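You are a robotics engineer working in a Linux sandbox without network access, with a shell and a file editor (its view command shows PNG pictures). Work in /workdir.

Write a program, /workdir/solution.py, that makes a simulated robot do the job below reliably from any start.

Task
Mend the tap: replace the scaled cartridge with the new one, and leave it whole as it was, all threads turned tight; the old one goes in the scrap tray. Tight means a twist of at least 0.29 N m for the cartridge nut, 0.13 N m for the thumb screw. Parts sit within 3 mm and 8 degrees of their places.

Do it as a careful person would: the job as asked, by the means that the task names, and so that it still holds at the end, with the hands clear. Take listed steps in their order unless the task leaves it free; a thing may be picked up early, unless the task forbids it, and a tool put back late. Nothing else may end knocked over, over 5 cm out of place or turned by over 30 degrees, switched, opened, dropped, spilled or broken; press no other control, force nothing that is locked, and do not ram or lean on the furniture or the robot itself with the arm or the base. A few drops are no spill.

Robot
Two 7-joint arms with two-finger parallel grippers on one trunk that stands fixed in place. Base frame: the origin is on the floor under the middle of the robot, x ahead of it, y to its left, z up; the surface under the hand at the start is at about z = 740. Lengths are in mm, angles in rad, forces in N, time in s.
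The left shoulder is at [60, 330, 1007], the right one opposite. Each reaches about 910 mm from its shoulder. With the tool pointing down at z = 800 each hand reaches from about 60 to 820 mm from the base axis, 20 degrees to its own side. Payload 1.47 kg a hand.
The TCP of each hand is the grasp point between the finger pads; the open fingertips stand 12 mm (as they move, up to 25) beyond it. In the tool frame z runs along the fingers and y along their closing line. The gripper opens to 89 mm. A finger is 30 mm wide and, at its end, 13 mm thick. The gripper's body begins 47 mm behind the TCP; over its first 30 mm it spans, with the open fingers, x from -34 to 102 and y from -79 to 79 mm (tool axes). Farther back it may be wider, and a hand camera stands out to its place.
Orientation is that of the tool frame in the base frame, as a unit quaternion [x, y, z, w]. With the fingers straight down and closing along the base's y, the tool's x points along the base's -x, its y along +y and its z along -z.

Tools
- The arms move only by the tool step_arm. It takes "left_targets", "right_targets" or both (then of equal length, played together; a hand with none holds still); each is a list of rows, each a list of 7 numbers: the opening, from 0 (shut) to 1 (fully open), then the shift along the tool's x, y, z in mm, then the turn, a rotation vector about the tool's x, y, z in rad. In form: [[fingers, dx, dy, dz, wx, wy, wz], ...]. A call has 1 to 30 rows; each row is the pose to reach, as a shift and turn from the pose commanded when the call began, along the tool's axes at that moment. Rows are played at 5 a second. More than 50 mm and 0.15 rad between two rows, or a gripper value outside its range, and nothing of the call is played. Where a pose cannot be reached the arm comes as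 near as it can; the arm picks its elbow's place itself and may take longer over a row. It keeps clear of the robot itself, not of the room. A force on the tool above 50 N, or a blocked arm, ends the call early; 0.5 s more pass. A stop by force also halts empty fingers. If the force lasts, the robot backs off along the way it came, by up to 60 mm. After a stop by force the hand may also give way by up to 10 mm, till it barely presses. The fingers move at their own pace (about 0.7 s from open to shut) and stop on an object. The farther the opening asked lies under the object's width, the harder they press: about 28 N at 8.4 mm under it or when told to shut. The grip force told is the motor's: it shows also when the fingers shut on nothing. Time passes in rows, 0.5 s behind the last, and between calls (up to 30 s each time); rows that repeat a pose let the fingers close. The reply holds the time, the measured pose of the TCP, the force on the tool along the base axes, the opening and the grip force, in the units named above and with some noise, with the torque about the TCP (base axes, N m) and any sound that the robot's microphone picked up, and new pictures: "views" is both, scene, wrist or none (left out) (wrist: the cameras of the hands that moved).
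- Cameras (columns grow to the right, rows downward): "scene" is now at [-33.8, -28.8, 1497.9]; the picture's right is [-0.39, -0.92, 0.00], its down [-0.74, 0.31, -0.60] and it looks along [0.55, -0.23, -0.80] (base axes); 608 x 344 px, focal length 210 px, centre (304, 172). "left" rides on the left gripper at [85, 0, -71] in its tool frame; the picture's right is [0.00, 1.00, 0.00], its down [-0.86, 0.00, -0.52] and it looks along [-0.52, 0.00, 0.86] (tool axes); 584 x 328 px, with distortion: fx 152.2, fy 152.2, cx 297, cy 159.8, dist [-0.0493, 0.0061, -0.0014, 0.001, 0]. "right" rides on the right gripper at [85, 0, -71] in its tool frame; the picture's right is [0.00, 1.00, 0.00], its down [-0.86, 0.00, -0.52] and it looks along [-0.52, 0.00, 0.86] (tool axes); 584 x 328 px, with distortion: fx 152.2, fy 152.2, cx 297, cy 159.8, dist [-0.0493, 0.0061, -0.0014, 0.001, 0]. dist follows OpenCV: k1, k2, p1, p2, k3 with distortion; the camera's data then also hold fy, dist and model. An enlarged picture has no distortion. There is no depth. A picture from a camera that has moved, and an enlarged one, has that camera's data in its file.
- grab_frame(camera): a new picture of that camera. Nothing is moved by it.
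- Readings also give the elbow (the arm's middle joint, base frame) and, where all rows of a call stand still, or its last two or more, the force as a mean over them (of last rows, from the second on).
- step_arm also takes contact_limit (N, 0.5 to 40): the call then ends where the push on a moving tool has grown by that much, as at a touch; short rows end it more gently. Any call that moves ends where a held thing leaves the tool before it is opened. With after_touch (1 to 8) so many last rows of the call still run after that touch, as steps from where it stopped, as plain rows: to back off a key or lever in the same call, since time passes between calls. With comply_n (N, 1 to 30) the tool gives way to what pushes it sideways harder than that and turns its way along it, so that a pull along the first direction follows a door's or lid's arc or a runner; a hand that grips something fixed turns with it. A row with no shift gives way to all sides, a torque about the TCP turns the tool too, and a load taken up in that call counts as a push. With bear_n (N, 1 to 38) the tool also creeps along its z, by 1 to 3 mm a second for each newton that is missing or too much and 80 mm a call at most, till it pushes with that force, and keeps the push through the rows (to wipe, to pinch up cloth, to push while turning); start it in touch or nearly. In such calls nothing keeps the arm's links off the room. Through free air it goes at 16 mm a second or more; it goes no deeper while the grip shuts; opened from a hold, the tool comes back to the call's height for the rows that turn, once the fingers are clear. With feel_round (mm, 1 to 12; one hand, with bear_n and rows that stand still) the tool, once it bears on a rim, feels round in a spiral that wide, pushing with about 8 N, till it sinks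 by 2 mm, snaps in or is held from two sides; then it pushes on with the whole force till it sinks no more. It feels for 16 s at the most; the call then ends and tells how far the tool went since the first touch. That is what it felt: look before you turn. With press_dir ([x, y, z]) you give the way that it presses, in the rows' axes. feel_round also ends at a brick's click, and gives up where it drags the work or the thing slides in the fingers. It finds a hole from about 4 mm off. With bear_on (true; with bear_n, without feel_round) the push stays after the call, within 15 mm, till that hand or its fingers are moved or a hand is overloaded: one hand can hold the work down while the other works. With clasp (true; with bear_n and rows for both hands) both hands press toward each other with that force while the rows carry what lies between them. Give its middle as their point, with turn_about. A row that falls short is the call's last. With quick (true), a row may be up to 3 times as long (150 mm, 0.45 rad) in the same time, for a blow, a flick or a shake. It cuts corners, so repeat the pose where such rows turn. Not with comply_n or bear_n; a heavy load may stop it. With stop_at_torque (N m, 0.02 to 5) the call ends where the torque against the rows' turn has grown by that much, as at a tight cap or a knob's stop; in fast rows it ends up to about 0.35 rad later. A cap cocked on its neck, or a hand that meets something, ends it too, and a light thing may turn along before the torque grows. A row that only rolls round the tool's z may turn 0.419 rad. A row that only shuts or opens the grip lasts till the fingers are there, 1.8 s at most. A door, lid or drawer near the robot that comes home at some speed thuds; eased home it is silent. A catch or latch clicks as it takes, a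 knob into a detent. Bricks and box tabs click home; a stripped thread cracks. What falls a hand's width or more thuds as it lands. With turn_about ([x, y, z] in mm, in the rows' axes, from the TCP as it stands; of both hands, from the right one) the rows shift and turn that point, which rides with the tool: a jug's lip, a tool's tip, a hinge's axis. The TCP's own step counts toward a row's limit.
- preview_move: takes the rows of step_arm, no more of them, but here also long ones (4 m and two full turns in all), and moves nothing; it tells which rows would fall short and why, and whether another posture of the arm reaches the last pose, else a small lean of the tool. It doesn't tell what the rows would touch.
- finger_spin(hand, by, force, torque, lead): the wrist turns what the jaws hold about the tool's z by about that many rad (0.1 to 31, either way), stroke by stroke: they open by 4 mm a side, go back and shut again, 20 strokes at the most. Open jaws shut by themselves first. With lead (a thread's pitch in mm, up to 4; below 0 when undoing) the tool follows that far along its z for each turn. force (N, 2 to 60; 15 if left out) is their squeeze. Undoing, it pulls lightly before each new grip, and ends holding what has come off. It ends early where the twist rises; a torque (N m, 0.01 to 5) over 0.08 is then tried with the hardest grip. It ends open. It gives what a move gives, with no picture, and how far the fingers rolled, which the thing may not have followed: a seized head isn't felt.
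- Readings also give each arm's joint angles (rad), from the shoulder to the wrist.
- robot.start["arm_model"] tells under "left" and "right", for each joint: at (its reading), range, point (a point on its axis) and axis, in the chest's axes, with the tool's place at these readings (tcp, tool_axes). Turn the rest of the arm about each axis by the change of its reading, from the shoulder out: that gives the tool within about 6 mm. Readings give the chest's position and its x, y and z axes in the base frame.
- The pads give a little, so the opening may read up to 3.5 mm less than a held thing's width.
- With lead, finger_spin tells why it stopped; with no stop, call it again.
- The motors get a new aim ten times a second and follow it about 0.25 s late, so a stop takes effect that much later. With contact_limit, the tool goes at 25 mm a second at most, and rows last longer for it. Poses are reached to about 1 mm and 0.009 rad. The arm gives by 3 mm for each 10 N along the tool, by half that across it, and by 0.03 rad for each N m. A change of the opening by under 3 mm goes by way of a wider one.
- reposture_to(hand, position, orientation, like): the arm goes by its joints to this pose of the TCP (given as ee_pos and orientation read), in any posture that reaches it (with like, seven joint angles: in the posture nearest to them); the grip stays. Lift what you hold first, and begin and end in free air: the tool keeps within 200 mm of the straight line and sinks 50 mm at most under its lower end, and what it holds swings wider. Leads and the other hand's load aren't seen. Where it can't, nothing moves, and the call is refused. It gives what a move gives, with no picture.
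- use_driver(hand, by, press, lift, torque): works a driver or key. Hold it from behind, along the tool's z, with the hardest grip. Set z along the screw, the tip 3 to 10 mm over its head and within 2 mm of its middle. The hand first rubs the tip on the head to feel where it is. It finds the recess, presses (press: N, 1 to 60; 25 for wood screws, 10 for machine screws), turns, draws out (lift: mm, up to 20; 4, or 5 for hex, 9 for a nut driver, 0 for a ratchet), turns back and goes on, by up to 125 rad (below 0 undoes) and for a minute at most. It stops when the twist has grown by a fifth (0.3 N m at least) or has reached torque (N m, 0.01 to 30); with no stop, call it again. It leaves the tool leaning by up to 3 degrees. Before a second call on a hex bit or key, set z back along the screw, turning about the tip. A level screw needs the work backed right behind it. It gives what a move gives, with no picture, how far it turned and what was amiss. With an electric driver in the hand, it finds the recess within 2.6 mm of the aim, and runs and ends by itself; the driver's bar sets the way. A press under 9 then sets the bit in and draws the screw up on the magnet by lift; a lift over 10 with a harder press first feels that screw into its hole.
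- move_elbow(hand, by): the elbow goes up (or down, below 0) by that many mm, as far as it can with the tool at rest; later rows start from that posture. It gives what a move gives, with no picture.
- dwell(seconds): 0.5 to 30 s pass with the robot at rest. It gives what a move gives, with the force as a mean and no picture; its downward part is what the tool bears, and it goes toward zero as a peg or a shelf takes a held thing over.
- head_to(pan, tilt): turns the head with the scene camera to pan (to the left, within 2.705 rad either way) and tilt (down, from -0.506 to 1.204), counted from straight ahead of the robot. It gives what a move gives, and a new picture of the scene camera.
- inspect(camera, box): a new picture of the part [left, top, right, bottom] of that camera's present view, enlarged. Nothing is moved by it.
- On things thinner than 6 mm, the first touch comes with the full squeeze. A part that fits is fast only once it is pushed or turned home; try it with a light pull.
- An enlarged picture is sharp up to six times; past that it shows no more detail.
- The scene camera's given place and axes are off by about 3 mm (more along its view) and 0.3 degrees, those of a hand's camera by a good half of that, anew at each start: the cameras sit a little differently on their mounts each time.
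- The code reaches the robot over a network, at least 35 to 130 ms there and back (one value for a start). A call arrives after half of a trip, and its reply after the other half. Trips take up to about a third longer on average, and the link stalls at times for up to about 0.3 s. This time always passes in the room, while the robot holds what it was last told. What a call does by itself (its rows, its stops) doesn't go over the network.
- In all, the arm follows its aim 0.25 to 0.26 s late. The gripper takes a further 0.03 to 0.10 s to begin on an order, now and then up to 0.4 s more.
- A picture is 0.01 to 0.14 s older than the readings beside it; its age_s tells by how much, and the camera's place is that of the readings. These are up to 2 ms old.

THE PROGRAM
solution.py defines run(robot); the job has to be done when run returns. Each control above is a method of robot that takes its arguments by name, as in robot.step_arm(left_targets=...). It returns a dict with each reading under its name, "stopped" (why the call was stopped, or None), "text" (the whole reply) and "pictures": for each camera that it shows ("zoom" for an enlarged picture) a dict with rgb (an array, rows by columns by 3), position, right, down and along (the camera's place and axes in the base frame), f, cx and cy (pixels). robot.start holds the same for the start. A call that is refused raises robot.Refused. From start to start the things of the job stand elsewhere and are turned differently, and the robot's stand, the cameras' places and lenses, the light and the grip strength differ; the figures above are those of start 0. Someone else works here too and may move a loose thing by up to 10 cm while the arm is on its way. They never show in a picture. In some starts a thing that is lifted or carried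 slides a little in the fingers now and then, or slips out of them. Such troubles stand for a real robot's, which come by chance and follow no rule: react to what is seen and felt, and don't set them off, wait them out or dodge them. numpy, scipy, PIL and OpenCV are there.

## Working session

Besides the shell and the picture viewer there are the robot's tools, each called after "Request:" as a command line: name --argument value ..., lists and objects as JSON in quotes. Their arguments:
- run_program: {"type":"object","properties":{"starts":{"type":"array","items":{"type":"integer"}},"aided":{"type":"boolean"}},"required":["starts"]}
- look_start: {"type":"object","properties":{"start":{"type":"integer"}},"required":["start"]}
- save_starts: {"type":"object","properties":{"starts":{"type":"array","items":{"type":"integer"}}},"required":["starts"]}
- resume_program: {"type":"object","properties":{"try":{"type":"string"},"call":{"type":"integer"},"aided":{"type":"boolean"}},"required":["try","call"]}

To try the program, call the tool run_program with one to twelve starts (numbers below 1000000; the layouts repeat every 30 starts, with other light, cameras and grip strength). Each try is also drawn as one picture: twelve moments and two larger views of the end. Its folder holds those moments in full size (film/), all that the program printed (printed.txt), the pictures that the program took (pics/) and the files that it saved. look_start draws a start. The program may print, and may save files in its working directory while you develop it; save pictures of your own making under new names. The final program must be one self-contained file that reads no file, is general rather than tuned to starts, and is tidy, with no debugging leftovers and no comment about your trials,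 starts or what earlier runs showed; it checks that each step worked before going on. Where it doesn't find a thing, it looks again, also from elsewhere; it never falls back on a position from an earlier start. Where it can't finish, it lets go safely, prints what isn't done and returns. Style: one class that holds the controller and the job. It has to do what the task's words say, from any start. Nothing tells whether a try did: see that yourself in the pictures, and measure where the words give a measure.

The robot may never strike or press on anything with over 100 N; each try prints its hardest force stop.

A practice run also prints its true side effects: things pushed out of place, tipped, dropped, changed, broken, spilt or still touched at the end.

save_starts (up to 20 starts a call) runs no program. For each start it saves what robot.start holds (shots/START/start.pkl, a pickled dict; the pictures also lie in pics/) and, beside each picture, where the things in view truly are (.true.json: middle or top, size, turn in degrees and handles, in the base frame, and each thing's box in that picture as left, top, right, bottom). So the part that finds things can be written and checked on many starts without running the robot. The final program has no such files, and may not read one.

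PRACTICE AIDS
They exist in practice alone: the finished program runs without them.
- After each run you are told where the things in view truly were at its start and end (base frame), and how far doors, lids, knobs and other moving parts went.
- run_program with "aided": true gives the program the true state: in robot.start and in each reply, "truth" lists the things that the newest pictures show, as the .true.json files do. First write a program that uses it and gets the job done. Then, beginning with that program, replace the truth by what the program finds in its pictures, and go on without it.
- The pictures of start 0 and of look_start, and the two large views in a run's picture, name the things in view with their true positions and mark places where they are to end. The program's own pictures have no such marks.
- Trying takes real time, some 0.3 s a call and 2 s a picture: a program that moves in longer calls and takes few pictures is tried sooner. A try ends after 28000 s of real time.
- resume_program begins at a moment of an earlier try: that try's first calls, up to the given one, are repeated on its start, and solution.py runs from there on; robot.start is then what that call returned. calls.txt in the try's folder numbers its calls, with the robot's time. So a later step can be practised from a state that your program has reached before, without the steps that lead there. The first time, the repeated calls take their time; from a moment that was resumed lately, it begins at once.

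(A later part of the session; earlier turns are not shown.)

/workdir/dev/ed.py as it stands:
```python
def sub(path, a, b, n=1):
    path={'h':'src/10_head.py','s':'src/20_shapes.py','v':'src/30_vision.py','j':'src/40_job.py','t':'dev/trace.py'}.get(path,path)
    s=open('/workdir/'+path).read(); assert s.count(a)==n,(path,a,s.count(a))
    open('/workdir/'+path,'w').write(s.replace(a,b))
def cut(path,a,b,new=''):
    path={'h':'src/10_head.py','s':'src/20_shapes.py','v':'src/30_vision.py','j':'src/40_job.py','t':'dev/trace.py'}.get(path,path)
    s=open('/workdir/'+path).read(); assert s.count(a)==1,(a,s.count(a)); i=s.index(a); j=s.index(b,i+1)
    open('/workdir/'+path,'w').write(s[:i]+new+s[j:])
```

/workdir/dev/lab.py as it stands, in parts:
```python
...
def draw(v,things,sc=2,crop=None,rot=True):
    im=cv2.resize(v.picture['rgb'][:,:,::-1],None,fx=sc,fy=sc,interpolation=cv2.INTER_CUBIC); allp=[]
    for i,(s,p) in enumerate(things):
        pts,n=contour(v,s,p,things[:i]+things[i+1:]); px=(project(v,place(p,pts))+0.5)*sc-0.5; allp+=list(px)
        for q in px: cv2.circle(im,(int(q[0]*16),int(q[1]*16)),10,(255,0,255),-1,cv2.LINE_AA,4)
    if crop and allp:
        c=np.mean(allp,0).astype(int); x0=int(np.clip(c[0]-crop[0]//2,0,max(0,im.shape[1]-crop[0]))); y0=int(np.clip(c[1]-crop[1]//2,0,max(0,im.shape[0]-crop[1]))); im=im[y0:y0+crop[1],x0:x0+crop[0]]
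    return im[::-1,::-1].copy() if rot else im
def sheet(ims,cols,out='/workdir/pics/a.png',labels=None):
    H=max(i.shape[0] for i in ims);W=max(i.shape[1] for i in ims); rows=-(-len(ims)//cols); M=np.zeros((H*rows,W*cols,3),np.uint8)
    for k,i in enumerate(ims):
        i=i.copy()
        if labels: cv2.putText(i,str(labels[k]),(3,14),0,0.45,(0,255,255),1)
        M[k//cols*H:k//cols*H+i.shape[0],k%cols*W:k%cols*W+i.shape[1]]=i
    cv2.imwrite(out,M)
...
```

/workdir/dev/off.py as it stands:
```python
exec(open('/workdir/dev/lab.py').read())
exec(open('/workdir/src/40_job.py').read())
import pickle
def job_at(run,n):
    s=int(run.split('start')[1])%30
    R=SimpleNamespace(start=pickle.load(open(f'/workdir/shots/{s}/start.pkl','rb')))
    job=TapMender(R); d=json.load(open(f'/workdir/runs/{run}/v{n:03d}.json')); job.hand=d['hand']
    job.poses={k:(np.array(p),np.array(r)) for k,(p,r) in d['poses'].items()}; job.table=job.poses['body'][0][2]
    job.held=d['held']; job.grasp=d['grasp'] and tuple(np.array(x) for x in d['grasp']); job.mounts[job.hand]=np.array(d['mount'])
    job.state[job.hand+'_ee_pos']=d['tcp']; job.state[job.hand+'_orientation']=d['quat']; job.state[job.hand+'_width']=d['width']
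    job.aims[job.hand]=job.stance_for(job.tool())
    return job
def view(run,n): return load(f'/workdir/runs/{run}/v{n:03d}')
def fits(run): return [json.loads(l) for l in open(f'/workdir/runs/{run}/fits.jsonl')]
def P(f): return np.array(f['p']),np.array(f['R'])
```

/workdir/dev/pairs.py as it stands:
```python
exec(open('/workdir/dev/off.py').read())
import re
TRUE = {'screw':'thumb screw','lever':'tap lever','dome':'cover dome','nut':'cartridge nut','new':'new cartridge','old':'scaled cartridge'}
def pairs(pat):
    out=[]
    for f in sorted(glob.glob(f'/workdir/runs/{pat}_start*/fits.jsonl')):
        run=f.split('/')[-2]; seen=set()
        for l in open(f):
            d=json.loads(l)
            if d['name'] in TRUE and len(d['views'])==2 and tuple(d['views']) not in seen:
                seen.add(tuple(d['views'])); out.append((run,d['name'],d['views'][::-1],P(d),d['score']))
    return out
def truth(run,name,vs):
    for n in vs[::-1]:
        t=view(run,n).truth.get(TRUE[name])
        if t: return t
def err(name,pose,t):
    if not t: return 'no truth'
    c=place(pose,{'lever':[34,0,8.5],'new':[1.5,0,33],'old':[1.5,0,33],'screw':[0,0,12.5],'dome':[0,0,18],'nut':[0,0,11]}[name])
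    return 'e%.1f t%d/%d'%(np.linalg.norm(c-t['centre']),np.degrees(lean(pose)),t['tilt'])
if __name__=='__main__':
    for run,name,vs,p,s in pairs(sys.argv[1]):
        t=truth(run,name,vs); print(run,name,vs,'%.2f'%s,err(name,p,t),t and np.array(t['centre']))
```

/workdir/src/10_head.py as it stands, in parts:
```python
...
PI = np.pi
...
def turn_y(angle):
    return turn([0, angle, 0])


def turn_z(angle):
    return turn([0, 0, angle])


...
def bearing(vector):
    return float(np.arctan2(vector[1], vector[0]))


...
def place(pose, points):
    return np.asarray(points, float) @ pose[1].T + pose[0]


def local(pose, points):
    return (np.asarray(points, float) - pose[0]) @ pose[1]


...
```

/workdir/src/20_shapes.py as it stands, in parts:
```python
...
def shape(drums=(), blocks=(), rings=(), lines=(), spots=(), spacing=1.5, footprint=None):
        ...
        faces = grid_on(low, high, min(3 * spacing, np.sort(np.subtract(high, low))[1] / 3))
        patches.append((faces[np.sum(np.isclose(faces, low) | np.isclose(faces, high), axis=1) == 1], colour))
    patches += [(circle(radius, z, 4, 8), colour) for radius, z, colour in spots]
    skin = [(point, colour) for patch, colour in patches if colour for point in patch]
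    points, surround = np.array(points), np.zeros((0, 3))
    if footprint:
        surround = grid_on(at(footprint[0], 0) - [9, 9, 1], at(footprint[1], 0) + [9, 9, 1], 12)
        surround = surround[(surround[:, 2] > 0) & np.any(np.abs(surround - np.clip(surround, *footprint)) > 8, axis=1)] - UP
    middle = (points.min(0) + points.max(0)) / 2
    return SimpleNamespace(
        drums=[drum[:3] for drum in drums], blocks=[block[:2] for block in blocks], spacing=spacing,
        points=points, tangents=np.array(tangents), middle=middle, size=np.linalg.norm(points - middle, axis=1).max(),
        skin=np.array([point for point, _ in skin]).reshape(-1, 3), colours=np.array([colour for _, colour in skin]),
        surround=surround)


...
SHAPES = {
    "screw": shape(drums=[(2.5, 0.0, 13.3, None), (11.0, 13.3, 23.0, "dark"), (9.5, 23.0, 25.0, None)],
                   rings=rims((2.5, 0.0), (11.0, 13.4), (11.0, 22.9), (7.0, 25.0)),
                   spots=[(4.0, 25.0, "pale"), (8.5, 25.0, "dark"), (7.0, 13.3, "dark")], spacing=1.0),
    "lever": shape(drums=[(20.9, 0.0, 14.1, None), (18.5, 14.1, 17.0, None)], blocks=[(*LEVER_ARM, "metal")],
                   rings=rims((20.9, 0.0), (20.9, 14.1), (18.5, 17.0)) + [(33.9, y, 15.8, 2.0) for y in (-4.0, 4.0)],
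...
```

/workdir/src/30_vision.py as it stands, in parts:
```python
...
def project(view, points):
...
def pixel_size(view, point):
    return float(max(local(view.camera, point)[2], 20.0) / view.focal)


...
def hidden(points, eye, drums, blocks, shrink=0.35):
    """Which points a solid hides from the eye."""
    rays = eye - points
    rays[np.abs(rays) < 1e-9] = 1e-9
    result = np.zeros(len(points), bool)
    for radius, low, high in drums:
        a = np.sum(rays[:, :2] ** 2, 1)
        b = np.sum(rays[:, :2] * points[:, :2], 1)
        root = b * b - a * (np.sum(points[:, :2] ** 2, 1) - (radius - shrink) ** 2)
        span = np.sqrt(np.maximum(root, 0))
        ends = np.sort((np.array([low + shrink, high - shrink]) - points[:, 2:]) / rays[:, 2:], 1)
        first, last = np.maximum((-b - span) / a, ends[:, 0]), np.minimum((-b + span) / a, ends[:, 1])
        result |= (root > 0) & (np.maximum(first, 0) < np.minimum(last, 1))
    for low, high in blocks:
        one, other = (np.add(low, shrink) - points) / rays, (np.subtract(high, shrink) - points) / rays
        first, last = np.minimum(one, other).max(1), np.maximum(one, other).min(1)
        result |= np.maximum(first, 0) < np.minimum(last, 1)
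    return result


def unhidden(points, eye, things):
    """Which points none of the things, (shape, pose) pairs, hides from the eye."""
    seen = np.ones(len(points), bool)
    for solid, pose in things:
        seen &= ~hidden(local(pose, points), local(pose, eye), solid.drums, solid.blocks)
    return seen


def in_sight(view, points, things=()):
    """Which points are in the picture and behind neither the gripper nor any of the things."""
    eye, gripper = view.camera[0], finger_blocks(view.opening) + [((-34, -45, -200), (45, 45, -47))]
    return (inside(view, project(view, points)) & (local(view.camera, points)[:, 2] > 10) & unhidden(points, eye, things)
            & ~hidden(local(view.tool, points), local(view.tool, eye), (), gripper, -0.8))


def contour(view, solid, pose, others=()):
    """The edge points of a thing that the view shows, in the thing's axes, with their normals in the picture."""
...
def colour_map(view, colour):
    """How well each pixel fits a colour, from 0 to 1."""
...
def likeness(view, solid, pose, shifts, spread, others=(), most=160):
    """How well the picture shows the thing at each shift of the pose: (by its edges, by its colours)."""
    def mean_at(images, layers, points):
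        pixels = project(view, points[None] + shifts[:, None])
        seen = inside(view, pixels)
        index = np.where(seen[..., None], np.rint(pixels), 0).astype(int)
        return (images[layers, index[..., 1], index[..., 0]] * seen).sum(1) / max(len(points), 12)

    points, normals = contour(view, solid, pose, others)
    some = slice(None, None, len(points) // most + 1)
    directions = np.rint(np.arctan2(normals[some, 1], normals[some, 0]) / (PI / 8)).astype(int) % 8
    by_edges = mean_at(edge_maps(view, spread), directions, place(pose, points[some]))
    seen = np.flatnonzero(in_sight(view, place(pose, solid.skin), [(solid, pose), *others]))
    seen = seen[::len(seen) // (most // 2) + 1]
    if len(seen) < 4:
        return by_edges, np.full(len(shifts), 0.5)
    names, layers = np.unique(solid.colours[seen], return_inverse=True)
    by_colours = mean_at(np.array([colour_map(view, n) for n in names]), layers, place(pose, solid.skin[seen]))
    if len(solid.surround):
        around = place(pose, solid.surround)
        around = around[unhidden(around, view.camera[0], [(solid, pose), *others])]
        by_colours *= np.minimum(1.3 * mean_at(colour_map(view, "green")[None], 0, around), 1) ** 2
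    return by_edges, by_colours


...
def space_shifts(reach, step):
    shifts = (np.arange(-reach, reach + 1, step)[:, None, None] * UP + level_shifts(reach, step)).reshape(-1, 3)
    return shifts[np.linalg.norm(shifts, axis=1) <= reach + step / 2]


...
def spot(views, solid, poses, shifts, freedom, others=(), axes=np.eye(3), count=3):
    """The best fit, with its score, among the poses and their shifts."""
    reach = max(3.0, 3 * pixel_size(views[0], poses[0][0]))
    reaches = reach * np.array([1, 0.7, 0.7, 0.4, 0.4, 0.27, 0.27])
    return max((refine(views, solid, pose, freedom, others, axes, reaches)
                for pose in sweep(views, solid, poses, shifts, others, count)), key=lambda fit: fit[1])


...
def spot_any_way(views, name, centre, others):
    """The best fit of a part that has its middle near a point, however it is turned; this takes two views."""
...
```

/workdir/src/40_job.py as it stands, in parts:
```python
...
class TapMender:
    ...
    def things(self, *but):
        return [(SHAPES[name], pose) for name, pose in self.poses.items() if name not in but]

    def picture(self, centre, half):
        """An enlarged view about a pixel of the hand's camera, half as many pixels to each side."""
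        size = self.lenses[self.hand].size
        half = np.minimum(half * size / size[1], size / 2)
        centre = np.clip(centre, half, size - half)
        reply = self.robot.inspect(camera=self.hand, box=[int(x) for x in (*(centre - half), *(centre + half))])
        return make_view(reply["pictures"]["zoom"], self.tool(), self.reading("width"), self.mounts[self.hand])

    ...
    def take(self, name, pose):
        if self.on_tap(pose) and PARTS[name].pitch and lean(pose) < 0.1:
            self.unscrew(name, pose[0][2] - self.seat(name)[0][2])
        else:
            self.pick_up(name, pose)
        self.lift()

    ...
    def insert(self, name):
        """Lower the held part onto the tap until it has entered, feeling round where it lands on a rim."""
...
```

```bash
cat /tmp/a0 /tmp/a1 | sed 's/start//' | sort -k2,2 -k1,1n -k3,3n | awk '{ $4=""; $6=""; $7=""; print }'
```

```text
1 dome 80  0.12   | 0.23 e105.3 t66/1 | 0.15 e102.6 t65/1 14s
1 dome 151  0.16   | 0.20 e82.6 t89/0 | 0.18 e91.8 t89/0 13s
1 dome 165  0.17   | 0.25 e127.2 t93/0 | 0.24 e136.2 t62/0 13s
1 dome 190  0.15   | 0.25 e103.3 t60/0 | 0.29 e106.0 t87/0 13s
1 dome 197  0.16   | 0.22 e92.8 t92/0 | 0.14 e101.4 t63/0 14s
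1 dome 205  0.18   | 0.21 e81.6 t92/0 | 0.18 e81.9 t91/0 13s
1 dome 230  0.17   | 0.19 e81.6 t92/0 | 0.19 e75.9 t92/0 13s
1 dome 266  0.18   | 0.21 e81.6 t91/0 | 0.19 e78.3 t91/0 14s
1 dome 308  0.13   | 0.15 e92.1 t89/0 | 0.18 e90.0 t89/0 14s
6 dome 41  0.44   | 0.51 e0.8 t0/0 | 0.47 e0.6 t0/0 14s
10 dome 38  0.58   | 0.00 e0.9 t0/0 | 0.59 e0.9 t0/0 11s
12 dome 41  0.54   | 0.60 e0.7 t0/0 | 0.54 e0.8 t0/0 14s
16 dome 91  0.51   | 0.59 e0.9 t0/0 | 0.51 e0.8 t0/0 10s
19 dome 35  0.59   | 0.66 e0.8 t0/0 | 0.59 e0.6 t0/0 12s
1 lever 34  0.33   | 0.31 e3.9 t178/6 | 0.48 e0.9 t7/6 26s
9 lever 86  0.57   | 0.60 e1.9 t6/7 | 0.53 e1.5 t7/7 29s
10 lever 34  0.63   | 0.59 e0.8 t4/6 | 0.63 e0.6 t5/6 27s
12 lever 33  0.59   | 0.62 e0.9 t5/6 | 0.60 e0.4 t6/6 26s
13 lever 33  0.18   | 0.24 e53.0 t177/179 | 0.21 e56.3 t178/179 27s
13 lever 35  0.37   | 0.39 e0.7 t178/179 | 0.36 e1.5 t177/179 27s
13 lever 39  0.43   | 0.38 e1.4 t176/179 | 0.46 e0.3 t179/179 27s
13 lever 47  0.27   | 0.39 e1.0 t179/179 | 0.42 e0.6 t179/179 26s
13 lever 51  0.28   | 0.32 e38.8 t178/6 | 0.32 e37.7 t172/6 25s
13 lever 59  0.58   | 0.62 e0.8 t4/6 | 0.53 e1.8 t7/6 26s
18 lever 66  0.16   | 0.41 e17.1 t93/90 | 0.43 e1.4 t89/90 25s
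18 lever 80  0.24   | 0.34 e253.9 t178/90 | 0.26 e241.7 t178/90 27s
18 lever 82  0.25   | 0.28 e209.2 t178/90 | 0.23 e217.9 t92/90 23s
18 lever 110  0.23   | 0.34 e254.0 t178/90 | 0.29 e241.6 t178/90 30s
18 lever 131  0.18   | 0.19 e161.0 t177/90 | 0.21 e164.8 t178/90 25s
18 lever 133  0.24   | 0.00 e159.8 t89/90 | 0.21 e163.9 t87/90 23s
18 lever 143  0.08   | 0.21 e209.8 t89/90 | 0.26 e208.7 t178/90 27s
18 lever 165  0.22   | 0.00 e186.7 t89/90 | 0.09 e173.1 t7/90 26s
18 lever 167  0.21   | 0.42 e5.1 t90/90 | 0.35 e1.8 t90/90 25s
18 lever 191  0.17   | 0.56 e4.7 t88/90 | 0.49 e1.7 t88/90 25s
18 lever 205  0.27   | 0.36 e239.4 t91/90 | 0.33 e224.6 t177/90 30s
18 lever 207  0.25   | 0.24 e209.6 t175/90 | 0.26 e214.0 t86/90 25s
18 lever 217  0.19   | 0.37 e4.7 t91/90 | 0.48 e1.8 t88/90 23s
18 lever 234  0.17   | 0.26 e222.2 t176/90 | 0.29 e220.8 t175/90 29s
18 lever 251  0.22   | 0.24 e232.9 t178/90 | 0.25 e231.8 t91/90 27s
18 lever 261  0.20   | 0.27 e336.4 t83/90 | 0.33 e334.9 t82/90 23s
18 lever 268  0.28   | 0.11 e193.9 t8/90 | 0.08 e197.7 t12/90 21s
18 lever 276  0.22   | 0.57 e10.0 t90/90 | 0.56 e3.4 t91/90 24s
18 lever 278  0.17   | 0.23 e25.3 t88/90 | 0.20 e34.1 t178/90 22s
18 lever 296  0.24   | 0.23 e209.7 t176/90 | 0.26 e211.5 t94/90 21s
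18 lever 311  0.24   | 0.39 e232.1 t87/90 | 0.27 e232.5 t177/90 25s
18 lever 318  0.17   | 0.35 e207.0 t93/90 | 0.30 e209.8 t94/90 23s
18 lever 320  0.18   | 0.22 e206.8 t89/90 | 0.27 e208.7 t176/90 19s
18 lever 362  0.21   | 0.58 e8.5 t90/90 | 0.61 e4.8 t91/90 22s
18 lever 378  0.32   | 0.45 e215.1 t89/90 | 0.34 e219.3 t179/90 27s
18 lever 406  0.22   | 0.27 e222.7 t176/90 | 0.24 e221.3 t179/90 30s
18 lever 415  0.17   | 0.50 e8.4 t88/90 | 0.42 e3.4 t89/90 22s
21 lever 40  0.16   | 0.30 e15.9 t175/6 | 0.43 e0.9 t173/6 30s
21 lever 42  0.50   | 0.31 e3.0 t176/6 | 0.45 e2.6 t176/6 24s
1 new 20  0.36   | 0.41 e2.1 t0/0 | 0.43 e2.2 t0/0 15s
2 new 18  0.46   | 0.48 e2.0 t0/0 | 0.51 e1.7 t0/0 16s
6 new 26  0.36   | 0.39 e2.7 t0/0 | 0.38 e2.6 t0/0 14s
6 new 57  0.36   | 0.35 e2.3 t0/0 | 0.34 e2.3 t0/0 16s
6 new 83  0.20   | 0.25 e88.0 t135/28 | 0.13 e105.4 t93/28 12s
6 new 105  0.15   | 0.10 e75.8 t29/26 | 0.13 e68.1 t175/26 12s
9 new 20  0.35   | 0.48 e0.7 t0/0 | 0.49 e1.4 t0/0 13s
10 new 20  0.50   | 0.56 e1.9 t0/0 | 0.56 e1.8 t0/0 18s
12 new 20  0.44   | 0.49 e1.4 t0/0 | 0.49 e1.4 t0/0 15s
12 new 65  0.47   | 0.40 e1.8 t0/0 | 0.50 e2.0 t0/0 16s
13 new 20  0.45   | 0.49 e0.8 t0/0 | 0.50 e0.5 t0/0 16s
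14 new 26  0.54   | 0.51 e1.6 t0/0 | 0.53 e1.8 t0/0 13s
16 new 20  0.41   | 0.47 e3.3 t0/0 | 0.49 e3.4 t0/0 12s
18 new 20  0.44   | 0.48 e1.9 t0/0 | 0.46 e1.9 t0/0 15s
19 new 20  0.57   | 0.49 e0.6 t0/0 | 0.57 e0.7 t0/0 15s
19 new 56  0.51   | 0.62 e2.3 t0/0 | 0.60 e2.2 t0/0 16s
21 new 20  0.45   | 0.49 e2.7 t0/0 | 0.54 e2.6 t0/0 19s
6 nut 50  0.71   | 0.81 e0.4 t0/0 | 0.71 e0.5 t0/0 13s
10 nut 47  0.49   | 0.56 e0.5 t178/180 | 0.55 e0.5 t1/180 14s
10 nut 51  0.45   | 0.33 e0.4 t91/90 | 0.46 e1.2 t91/90 13s
12 nut 47  0.60   | 0.61 e0.9 t0/180 | 0.53 e1.3 t0/180 14s
13 nut 70  0.61   | 0.79 e0.6 t0/0 | 0.61 e0.6 t0/0 12s
19 nut 65  0.51   | 0.82 e0.7 t0/0 | 0.52 e0.5 t0/0 12s
21 nut 51  0.45   | 0.27 e69.2 t134/0 | 0.16 e74.2 t87/0 12s
21 nut 53  0.46   | 0.35 e69.0 t134/0 | 0.20 e82.7 t137/0 10s
9 old 45  0.26   | 0.33 e2.1 t0/0 | 0.31 e2.2 t0/0 14s
12 old 58  0.34   | 0.39 e3.4 t0/0 | 0.36 e3.2 t0/0 15s
13 old 303  0.19   | 0.32 e383.2 t131/0 | 0.14 e386.6 t92/0 15s
13 old 305  0.14   | 0.29 e407.6 t133/0 | 0.12 e400.6 t137/0 13s
13 old 337  0.18   | 0.12 e157.4 t90/0 | 0.13 e165.1 t131/0 13s
14 old 251  0.18   | 0.33 e10.8 t129/56 | 0.40 e3.6 t57/56 15s
14 old 303  0.19   | 0.38 e3.5 t57/56 | 0.34 e3.8 t58/56 13s
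16 old 49  0.26   | 0.31 e5.1 t132/76 | 0.33 e18.1 t132/76 14s
16 old 61  0.27   | 0.36 e6.6 t131/76 | 0.33 e3.2 t64/76 14s
16 old 78  0.31   | 0.30 e3.2 t132/76 | 0.31 e4.6 t88/76 13s
19 old 45  0.36   | 0.00 e2.5 t2/0 | 0.46 e2.7 t0/0 13s
19 old 49  0.36   | 0.35 e3.4 t0/0 | 0.40 e3.2 t0/0 13s
2 screw 33  0.21   | 0.38 e571.0 t56/90 | 0.21 e575.8 t56/90 11s
2 screw 57  0.22   | 0.38 e632.0 t55/90 | 0.24 e635.2 t56/90 13s
2 screw 59  0.16   | 0.22 e670.1 t85/90 | 0.21 e662.0 t59/90 12s
2 screw 82  0.22   | 0.38 e641.2 t56/90 | 0.23 e643.0 t56/90 12s
2 screw 84  0.17   | 0.27 e647.2 t85/90 | 0.24 e642.6 t59/90 12s
2 screw 107  0.23   | 0.37 e603.9 t55/90 | 0.23 e612.3 t55/90 12s
2 screw 109  0.19   | 0.32 e633.0 t87/90 | 0.25 e633.3 t59/90 12s
2 screw 132  0.23   | 0.37 e619.9 t55/90 | 0.23 e611.5 t55/90 13s
2 screw 158  0.19   | 0.24 e619.4 t132/90 | 0.24 e617.7 t132/90 12s
2 screw 182  0.22   | 0.38 e646.8 t56/90 | 0.22 e649.0 t56/90 12s
2 screw 184  0.18   | 0.23 e620.4 t171/90 | 0.25 e619.0 t58/90 13s
2 screw 216  0.22   | 0.12 e580.4 t66/90 | 0.12 e573.8 t84/90 13s
2 screw 243  0.13   | 0.28 e583.0 t92/90 | 0.13 e585.5 t92/90 8s
2 screw 285  0.21   | 0.37 e644.4 t55/90 | 0.21 e646.7 t55/90 14s
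2 screw 358  0.20   | 0.29 e599.9 t86/90 | 0.24 e605.4 t58/90 11s
10 screw 82  0.63   | 0.67 e1.4 t57/56 | 0.63 e2.0 t56/56 14s
10 screw 84  0.60   | 0.76 e1.2 t55/56 | 0.61 e1.6 t55/56 14s
10 screw 86  0.71   | 0.69 e1.3 t57/56 | 0.71 e1.8 t56/56 13s
10 screw 94  0.56   | 0.49 e3.4 t55/56 | 0.64 e1.8 t56/56 13s
16 screw 116  0.51   | 0.51 e1.2 t89/90 | 0.53 e1.1 t92/90 9s
16 screw 120  0.58   | 0.74 e0.6 t92/90 | 0.59 e0.6 t91/90 9s
18 screw 41  0.21   | 0.37 e147.8 t55/0 | 0.21 e148.6 t55/0 11s
18 screw 43  0.16   | 0.27 e330.2 t61/0 | 0.25 e325.3 t57/0 11s
18 screw 57  0.72   | 0.72 e2.3 t1/0 | 0.72 e0.6 t0/0 11s
19 screw 79  0.55   | 0.48 e0.6 t88/90 | 0.45 e0.6 t89/90 14s
19 screw 83  0.64   | 0.75 e1.1 t91/90 | 0.64 e1.2 t91/90 11s
21 screw 31  0.52   | 0.44 e5.3 t18/0 | 0.73 e0.6 t0/0 11s
```

```bash
cd /workdir && cat > dev/t10.py <<'EOF'
exec(open('/workdir/dev/pairs.py').read().split("if __name__")[0])
ims=[];labs=[]
for run,name,vs,p,s in pairs('022'):
    if (run[9:],vs[0]) in [('10',47),('12',47),('13',70),('21',42),('13',39),('12',41),('13',51),('16',61)]:
        for n in vs:
            v=view(run,n); im=v.picture['rgb'][:,:,::-1]; c=project(v,np.array(truth(run,name,vs)['centre'])).astype(int)
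            h=int((SHAPES[name].size+4)/pixel_size(v,p[0])); im=cv2.getRectSubPix(np.ascontiguousarray(im),(2*h,2*h),(float(c[0]),float(c[1])))
            ims.append(cv2.resize(im,(300,300),interpolation=cv2.INTER_CUBIC)[::-1,::-1]); labs.append(f"{run[9:]} {name} {n} t{truth(run,name,vs)['tilt']}")
sheet(ims,4,labels=labs)
EOF
python3 dev/t10.py
```

```text
(no output)
```

View /workdir/pics/a.png

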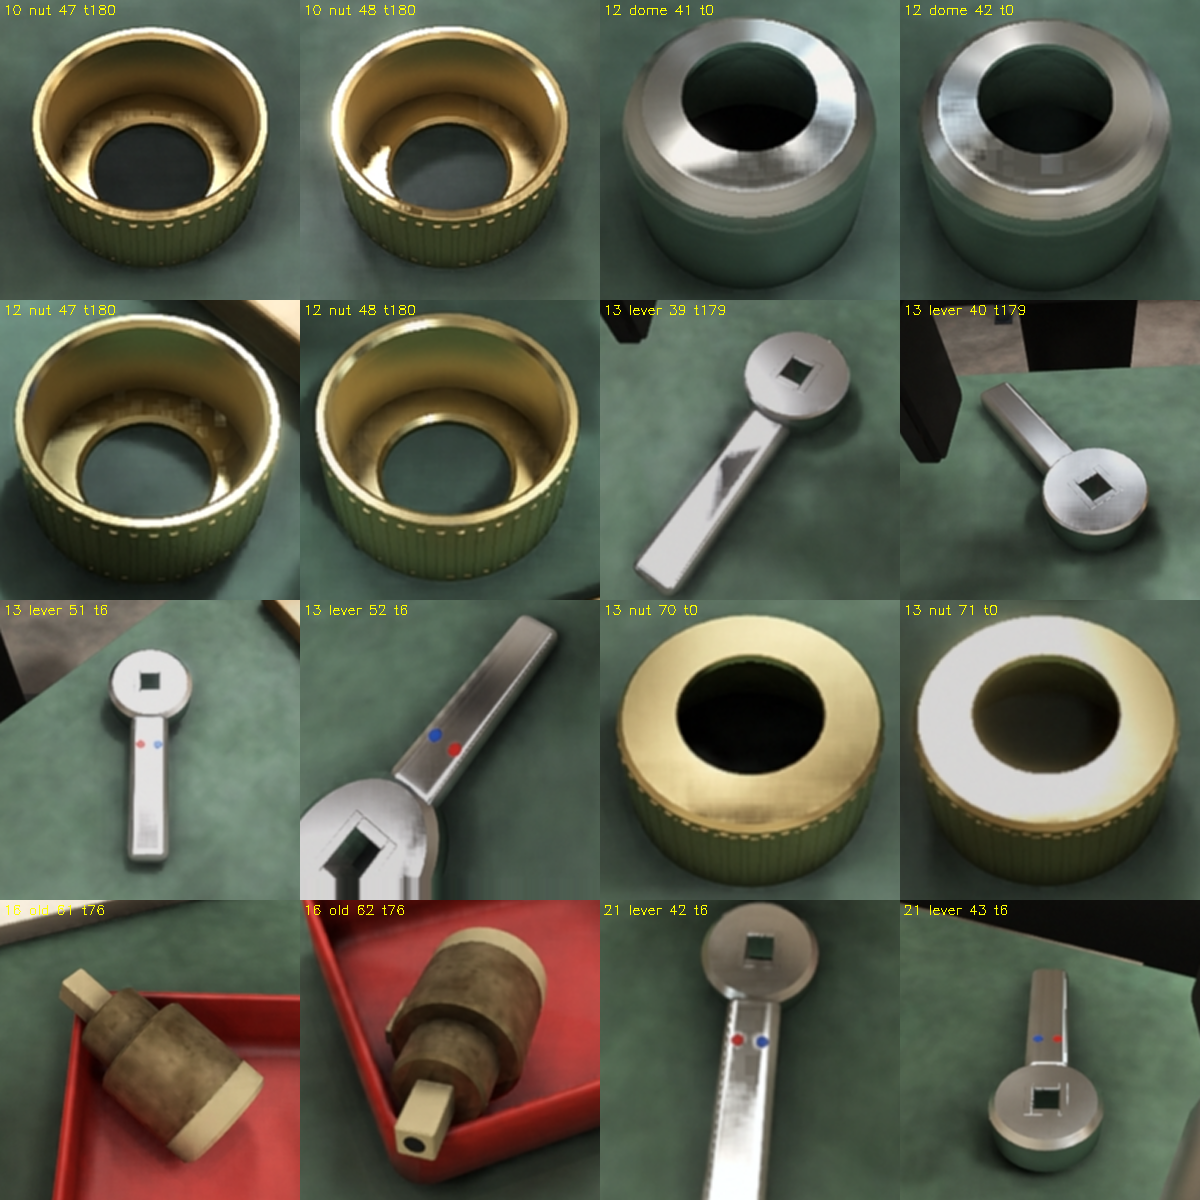

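```bash
cd /workdir && python3 - <<'EOF'
import sys; sys.path.insert(0,'dev')
from ed import *
cut('v','''    def mean_at(images, layers, points):''','''    points, normals = contour(view, solid, pose, others)
    some''','''    def mean_at(images, layers, points):
        inner = local(view.camera, points).T.astype(np.float32)[:, None] + inner_shifts[:, :, None]
        scale = np.float32(view.focal) / np.maximum(inner[2], 1)
        x, y = (np.floor(inner[i] * scale + np.float32(view.centre[i] + 0.5)).astype(np.int32) for i in (0, 1))
        width, height = view.size
        seen = (x > 1) & (x < width - 2) & (y > 1) & (y < height - 2)
        return (images.take(((layers * height + y) * width + x) * seen) * seen).sum(1) / max(len(points), 12)

    inner_shifts = (shifts @ view.camera[1]).T.astype(np.float32)
''')
sub('v','''    names, layers = np.unique(solid.colours[seen], return_inverse=True)
    by_colours = mean_at(np.array([colour_map(view, n) for n in names]), layers, place(pose, solid.skin[seen]))
''','''    by_colours = sum(mean_at(colour_map(view, colour), 0, place(pose, solid.skin[seen[solid.colours[seen] == colour]]))
                     for colour in set(solid.colours[seen])) / max(len(seen), 12)
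''')
sub('v','''* seen).sum(1) / max(len(points), 12)''','''* seen).sum(1)''')
sub('v','mean_at','sum_at',4)
sub('v','''place(pose, points[some]))
''','''place(pose, points[some])) / max(len(directions), 12)
''')
sub('v','''np.minimum(1.3 * sum_at(colour_map(view, "green")[None], 0, around), 1) ** 2''','''np.minimum(1.3 * sum_at(colour_map(view, "green"), 0, around) / max(len(around), 12), 1) ** 2''')
EOF
cat > dev/t11.py <<'EOF'
exec(open('/workdir/dev/pairs.py').read().split("if __name__")[0])
import cProfile,pstats
for run,name,vs,p,s in pairs('022'):
    if (run[9:],vs[0]) in [('16',61)]:
        job=job_at(run,vs[1]); others=job.things(name); views=[view(run,n) for n in vs]
        pr=cProfile.Profile(); pr.enable()
        b,sb=spot_any_way(views[::-1],name,place(p,SHAPES[name].middle),others)
        pr.disable(); print(sb,err(name,b,truth(run,name,vs))); pstats.Stats(pr).sort_stats('cumtime').print_stats(14)
EOF
OMP_NUM_THREADS=1 python3 dev/t11.py | cut -c1-130
```

```text
0.3103472731631999 e3.6 t63/76
         591725 function calls (590733 primitive calls) in 10.152 seconds

   Ordered by: cumulative time
   List reduced from 177 to 14 due to restriction <14>

   ncalls  tottime  percall  cumtime  percall filename:lineno(function)
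        1    0.001    0.001   10.152   10.152 <string>:273(spot_any_way)
      668    0.031    0.000    6.506    0.010 <string>:80(in_sight)
      190    0.051    0.000    6.129    0.032 <string>:158(likeness)
     7696    3.095    0.000    5.917    0.001 <string>:52(hidden)
      668    0.101    0.000    5.573    0.008 <string>:72(unhidden)
       13    0.039    0.003    5.328    0.410 <string>:186(sweep)
      478    0.232    0.000    5.305    0.011 <string>:87(contour)
 1529/537    0.004    0.000    4.812    0.009 {built-in method builtins.max}
       16    0.037    0.002    4.810    0.301 <string>:230(refine)
       12    0.000    0.000    4.582    0.382 <string>:258(spot)
      256    0.050    0.000    3.668    0.014 <string>:217(edge_equations)
       24    0.000    0.000    3.653    0.152 <string>:262(<genexpr>)
    67475    2.005    0.000    2.005    0.000 {method 'reduce' of 'numpy.ufunc' objects}
      380    0.798    0.002    1.173    0.003 <string>:160(sum_at)
```

```bash
cd /workdir && python3 - <<'EOF'
import sys; sys.path.insert(0,'dev')
from ed import *
cut('v','def unhidden(','def in_sight','''def unhidden(points, eye, things):
    """Which points none of the things, (shape, pose) pairs, hides from the eye."""
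    seen, rays = np.ones(len(points), bool), points - eye
    for solid, pose in things:
        toward = place(pose, solid.middle) - eye
        shares = np.clip(rays @ toward / np.sum(rays * rays, axis=1), 0, 1)
        near = seen & (np.linalg.norm(rays * shares[:, None] - toward, axis=1) < solid.size)
        if near.any():
            seen[near] = ~hidden(local(pose, points[near]), local(pose, eye), solid.drums, solid.blocks)
    return seen


''')
sub('v','''        ends = np.sort((np.array([low + shrink, high - shrink]) - points[:, 2:]) / rays[:, 2:], 1)
        first, last = np.maximum((-b - span) / a, ends[:, 0]), np.minimum((-b + span) / a, ends[:, 1])
        result |= (root > 0) & (np.maximum(first, 0) < np.minimum(last, 1))
    for low, high in blocks:
        one, other = (np.add(low, shrink) - points) / rays, (np.subtract(high, shrink) - points) / rays
        first, last = np.minimum(one, other).max(1), np.maximum(one, other).min(1)
        result |= np.maximum(first, 0) < np.minimum(last, 1)
    return result''','''        one, other = (low + shrink - points[2]) / rays[2], (high - shrink - points[2]) / rays[2]
        first = np.maximum((-b - span) / a, np.minimum(one, other))
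        last = np.minimum((-b + span) / a, np.maximum(one, other))
        result |= (root > 0) & (np.maximum(first, 0) < np.minimum(last, 1))
    if len(blocks):
        low, high = np.transpose(blocks, (1, 2, 0))[..., None]
        one, other = (low + shrink - points[:, None]) / rays[:, None], (high - shrink - points[:, None]) / rays[:, None]
        first, last = np.minimum(one, other).max(0), np.maximum(one, other).min(0)
        result |= np.any(np.maximum(first, 0) < np.minimum(last, 1), axis=0)
    return result''')
sub('v','''    rays = eye - points
    rays[np.abs(rays) < 1e-9] = 1e-9
    result = np.zeros(len(points), bool)
    for radius, low, high in drums:
        a = np.sum(rays[:, :2] ** 2, 1)
        b = np.sum(rays[:, :2] * points[:, :2], 1)
        root = b * b - a * (np.sum(points[:, :2] ** 2, 1) - (radius - shrink) ** 2)
''','''    result, points = np.zeros(len(points), bool), np.ascontiguousarray(points.T)
    rays = eye[:, None] - points
    rays[np.abs(rays) < 1e-9] = 1e-9
    a, b, c = ((one[:2] * other[:2]).sum(0) for one, other in ((rays, rays), (rays, points), (points, points)))
    for radius, low, high in drums:
        root = b * b - a * (c - (radius - shrink) ** 2)
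''')
sub('s','''    middle = (points.min(0) + points.max(0)) / 2
''','''    middle = (points.min(0) + points.max(0)) / 2
    corners = [corner for block in blocks for corner in block[:2]] + [(0, 0, drum[2]) for drum in drums]
''')
sub('s','size=np.linalg.norm(points - middle, axis=1).max()','size=np.linalg.norm(np.r_[points, corners] - middle, axis=1).max()')
EOF
python3 - <<'EOF'
exec(open('/workdir/dev/lab.py').read())
for n,s in SHAPES.items(): print(n,s.middle,round(s.size,1),round(np.linalg.norm(s.points-s.middle,axis=1).max(),1))
EOF
OMP_NUM_THREADS=1 python3 dev/t11.py | cut -c1-130
```

```text
screw [ 0.01  0.   12.5 ] 15.1 15.1
lever [33.06  0.    8.5 ] 55.1 55.0
dome [ 0.   0.  17.8] 30.7 30.7
nut [ 0.01  0.   11.  ] 25.1 25.1
new [ 0.01  0.   33.25] 36.9 36.9
old [ 0.01  0.   33.25] 36.9 36.9
socket [0.01 0.   7.3 ] 9.6 9.6
board [0.  0.  6.5] 139.2 139.1
tray [ 0.  0. 15.] 77.5 76.2
leaflet [ -1.5   0.  148.5] 257.2 257.2
body [14.95  0.    9.15] 129.3 91.9
0.3103472731631999 e3.6 t63/76
         422193 function calls (421201 primitive calls) in 6.233 seconds

   Ordered by: cumulative time
   List reduced from 188 to 14 due to restriction <14>

   ncalls  tottime  percall  cumtime  percall filename:lineno(function)
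        1    0.001    0.001    6.233    6.233 <string>:278(spot_any_way)
      190    0.052    0.000    3.969    0.021 <string>:163(likeness)
       13    0.038    0.003    3.609    0.278 <string>:191(sweep)
 1529/537    0.004    0.000    2.614    0.005 {built-in method builtins.max}
       16    0.036    0.002    2.612    0.163 <string>:235(refine)
       12    0.000    0.000    2.583    0.215 <string>:263(spot)
      668    0.035    0.000    2.465    0.004 <string>:85(in_sight)
      478    0.223    0.000    2.281    0.005 <string>:92(contour)
       24    0.000    0.000    2.007    0.084 <string>:267(<genexpr>)
      256    0.047    0.000    1.957    0.008 <string>:222(edge_equations)
      668    0.494    0.001    1.915    0.003 <string>:73(unhidden)
      380    0.875    0.002    1.324    0.003 <string>:165(sum_at)
     1972    0.616    0.000    0.925    0.000 <string>:52(hidden)
      190    0.395    0.002    0.728    0.004 <string>:147(edge_maps)
```

```bash
cd /workdir && cat > dev/t11.py <<'EOF'
exec(open('/workdir/dev/pairs.py').read().split("if __name__")[0])
ims=[];labs=[]
for run,name,vs,p,s in pairs('022'):
    if (run[9:],vs[0]) in [('16',61),('16',49),('14',303),('9',45)]:
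        job=job_at(run,vs[1]); others=job.things(name); views=[view(run,n) for n in vs][::-1]; t=truth(run,name,vs); solid=SHAPES[name]
        c=np.array(t['centre']); az=bearing(p[1][:,2])
        poses=[(c-R@solid.middle,R) for a in az+np.arange(-3,4)*.1 for sp in np.arange(4)*PI/8 for R in [turn_z(a)@turn_y(np.radians(t['tilt']))@turn_z(sp)]]
        b,sb=spot(views,solid,poses,space_shifts(4,1),(2,2,2,.1,.1,.3),others,count=6)
        print(run,vs,'%.2f'%sb,err(name,b,t),[('%.2f'%likeness(v,solid,b,np.zeros((1,3)),1,others)[1][0]) for v in views])
        for v in views: ims.append(draw(v,[(solid,b)]+others[:0],sc=2,crop=(390,390))); labs.append('%.2f'%sb)
sheet(ims,4,labels=labs)
EOF
OMP_NUM_THREADS=1 python3 dev/t11.py | cut -c1-130
```

```text
022_start14 [303, 304] 0.38 e3.1 t55/56 ['0.85', '0.76']
022_start16 [49, 50] 0.46 e1.9 t75/76 ['0.81', '0.81']
022_start16 [61, 62] 0.47 e2.0 t75/76 ['0.84', '0.80']
022_start9 [45, 46] 0.30 e0.6 t0/0 ['0.55', '0.72']
```

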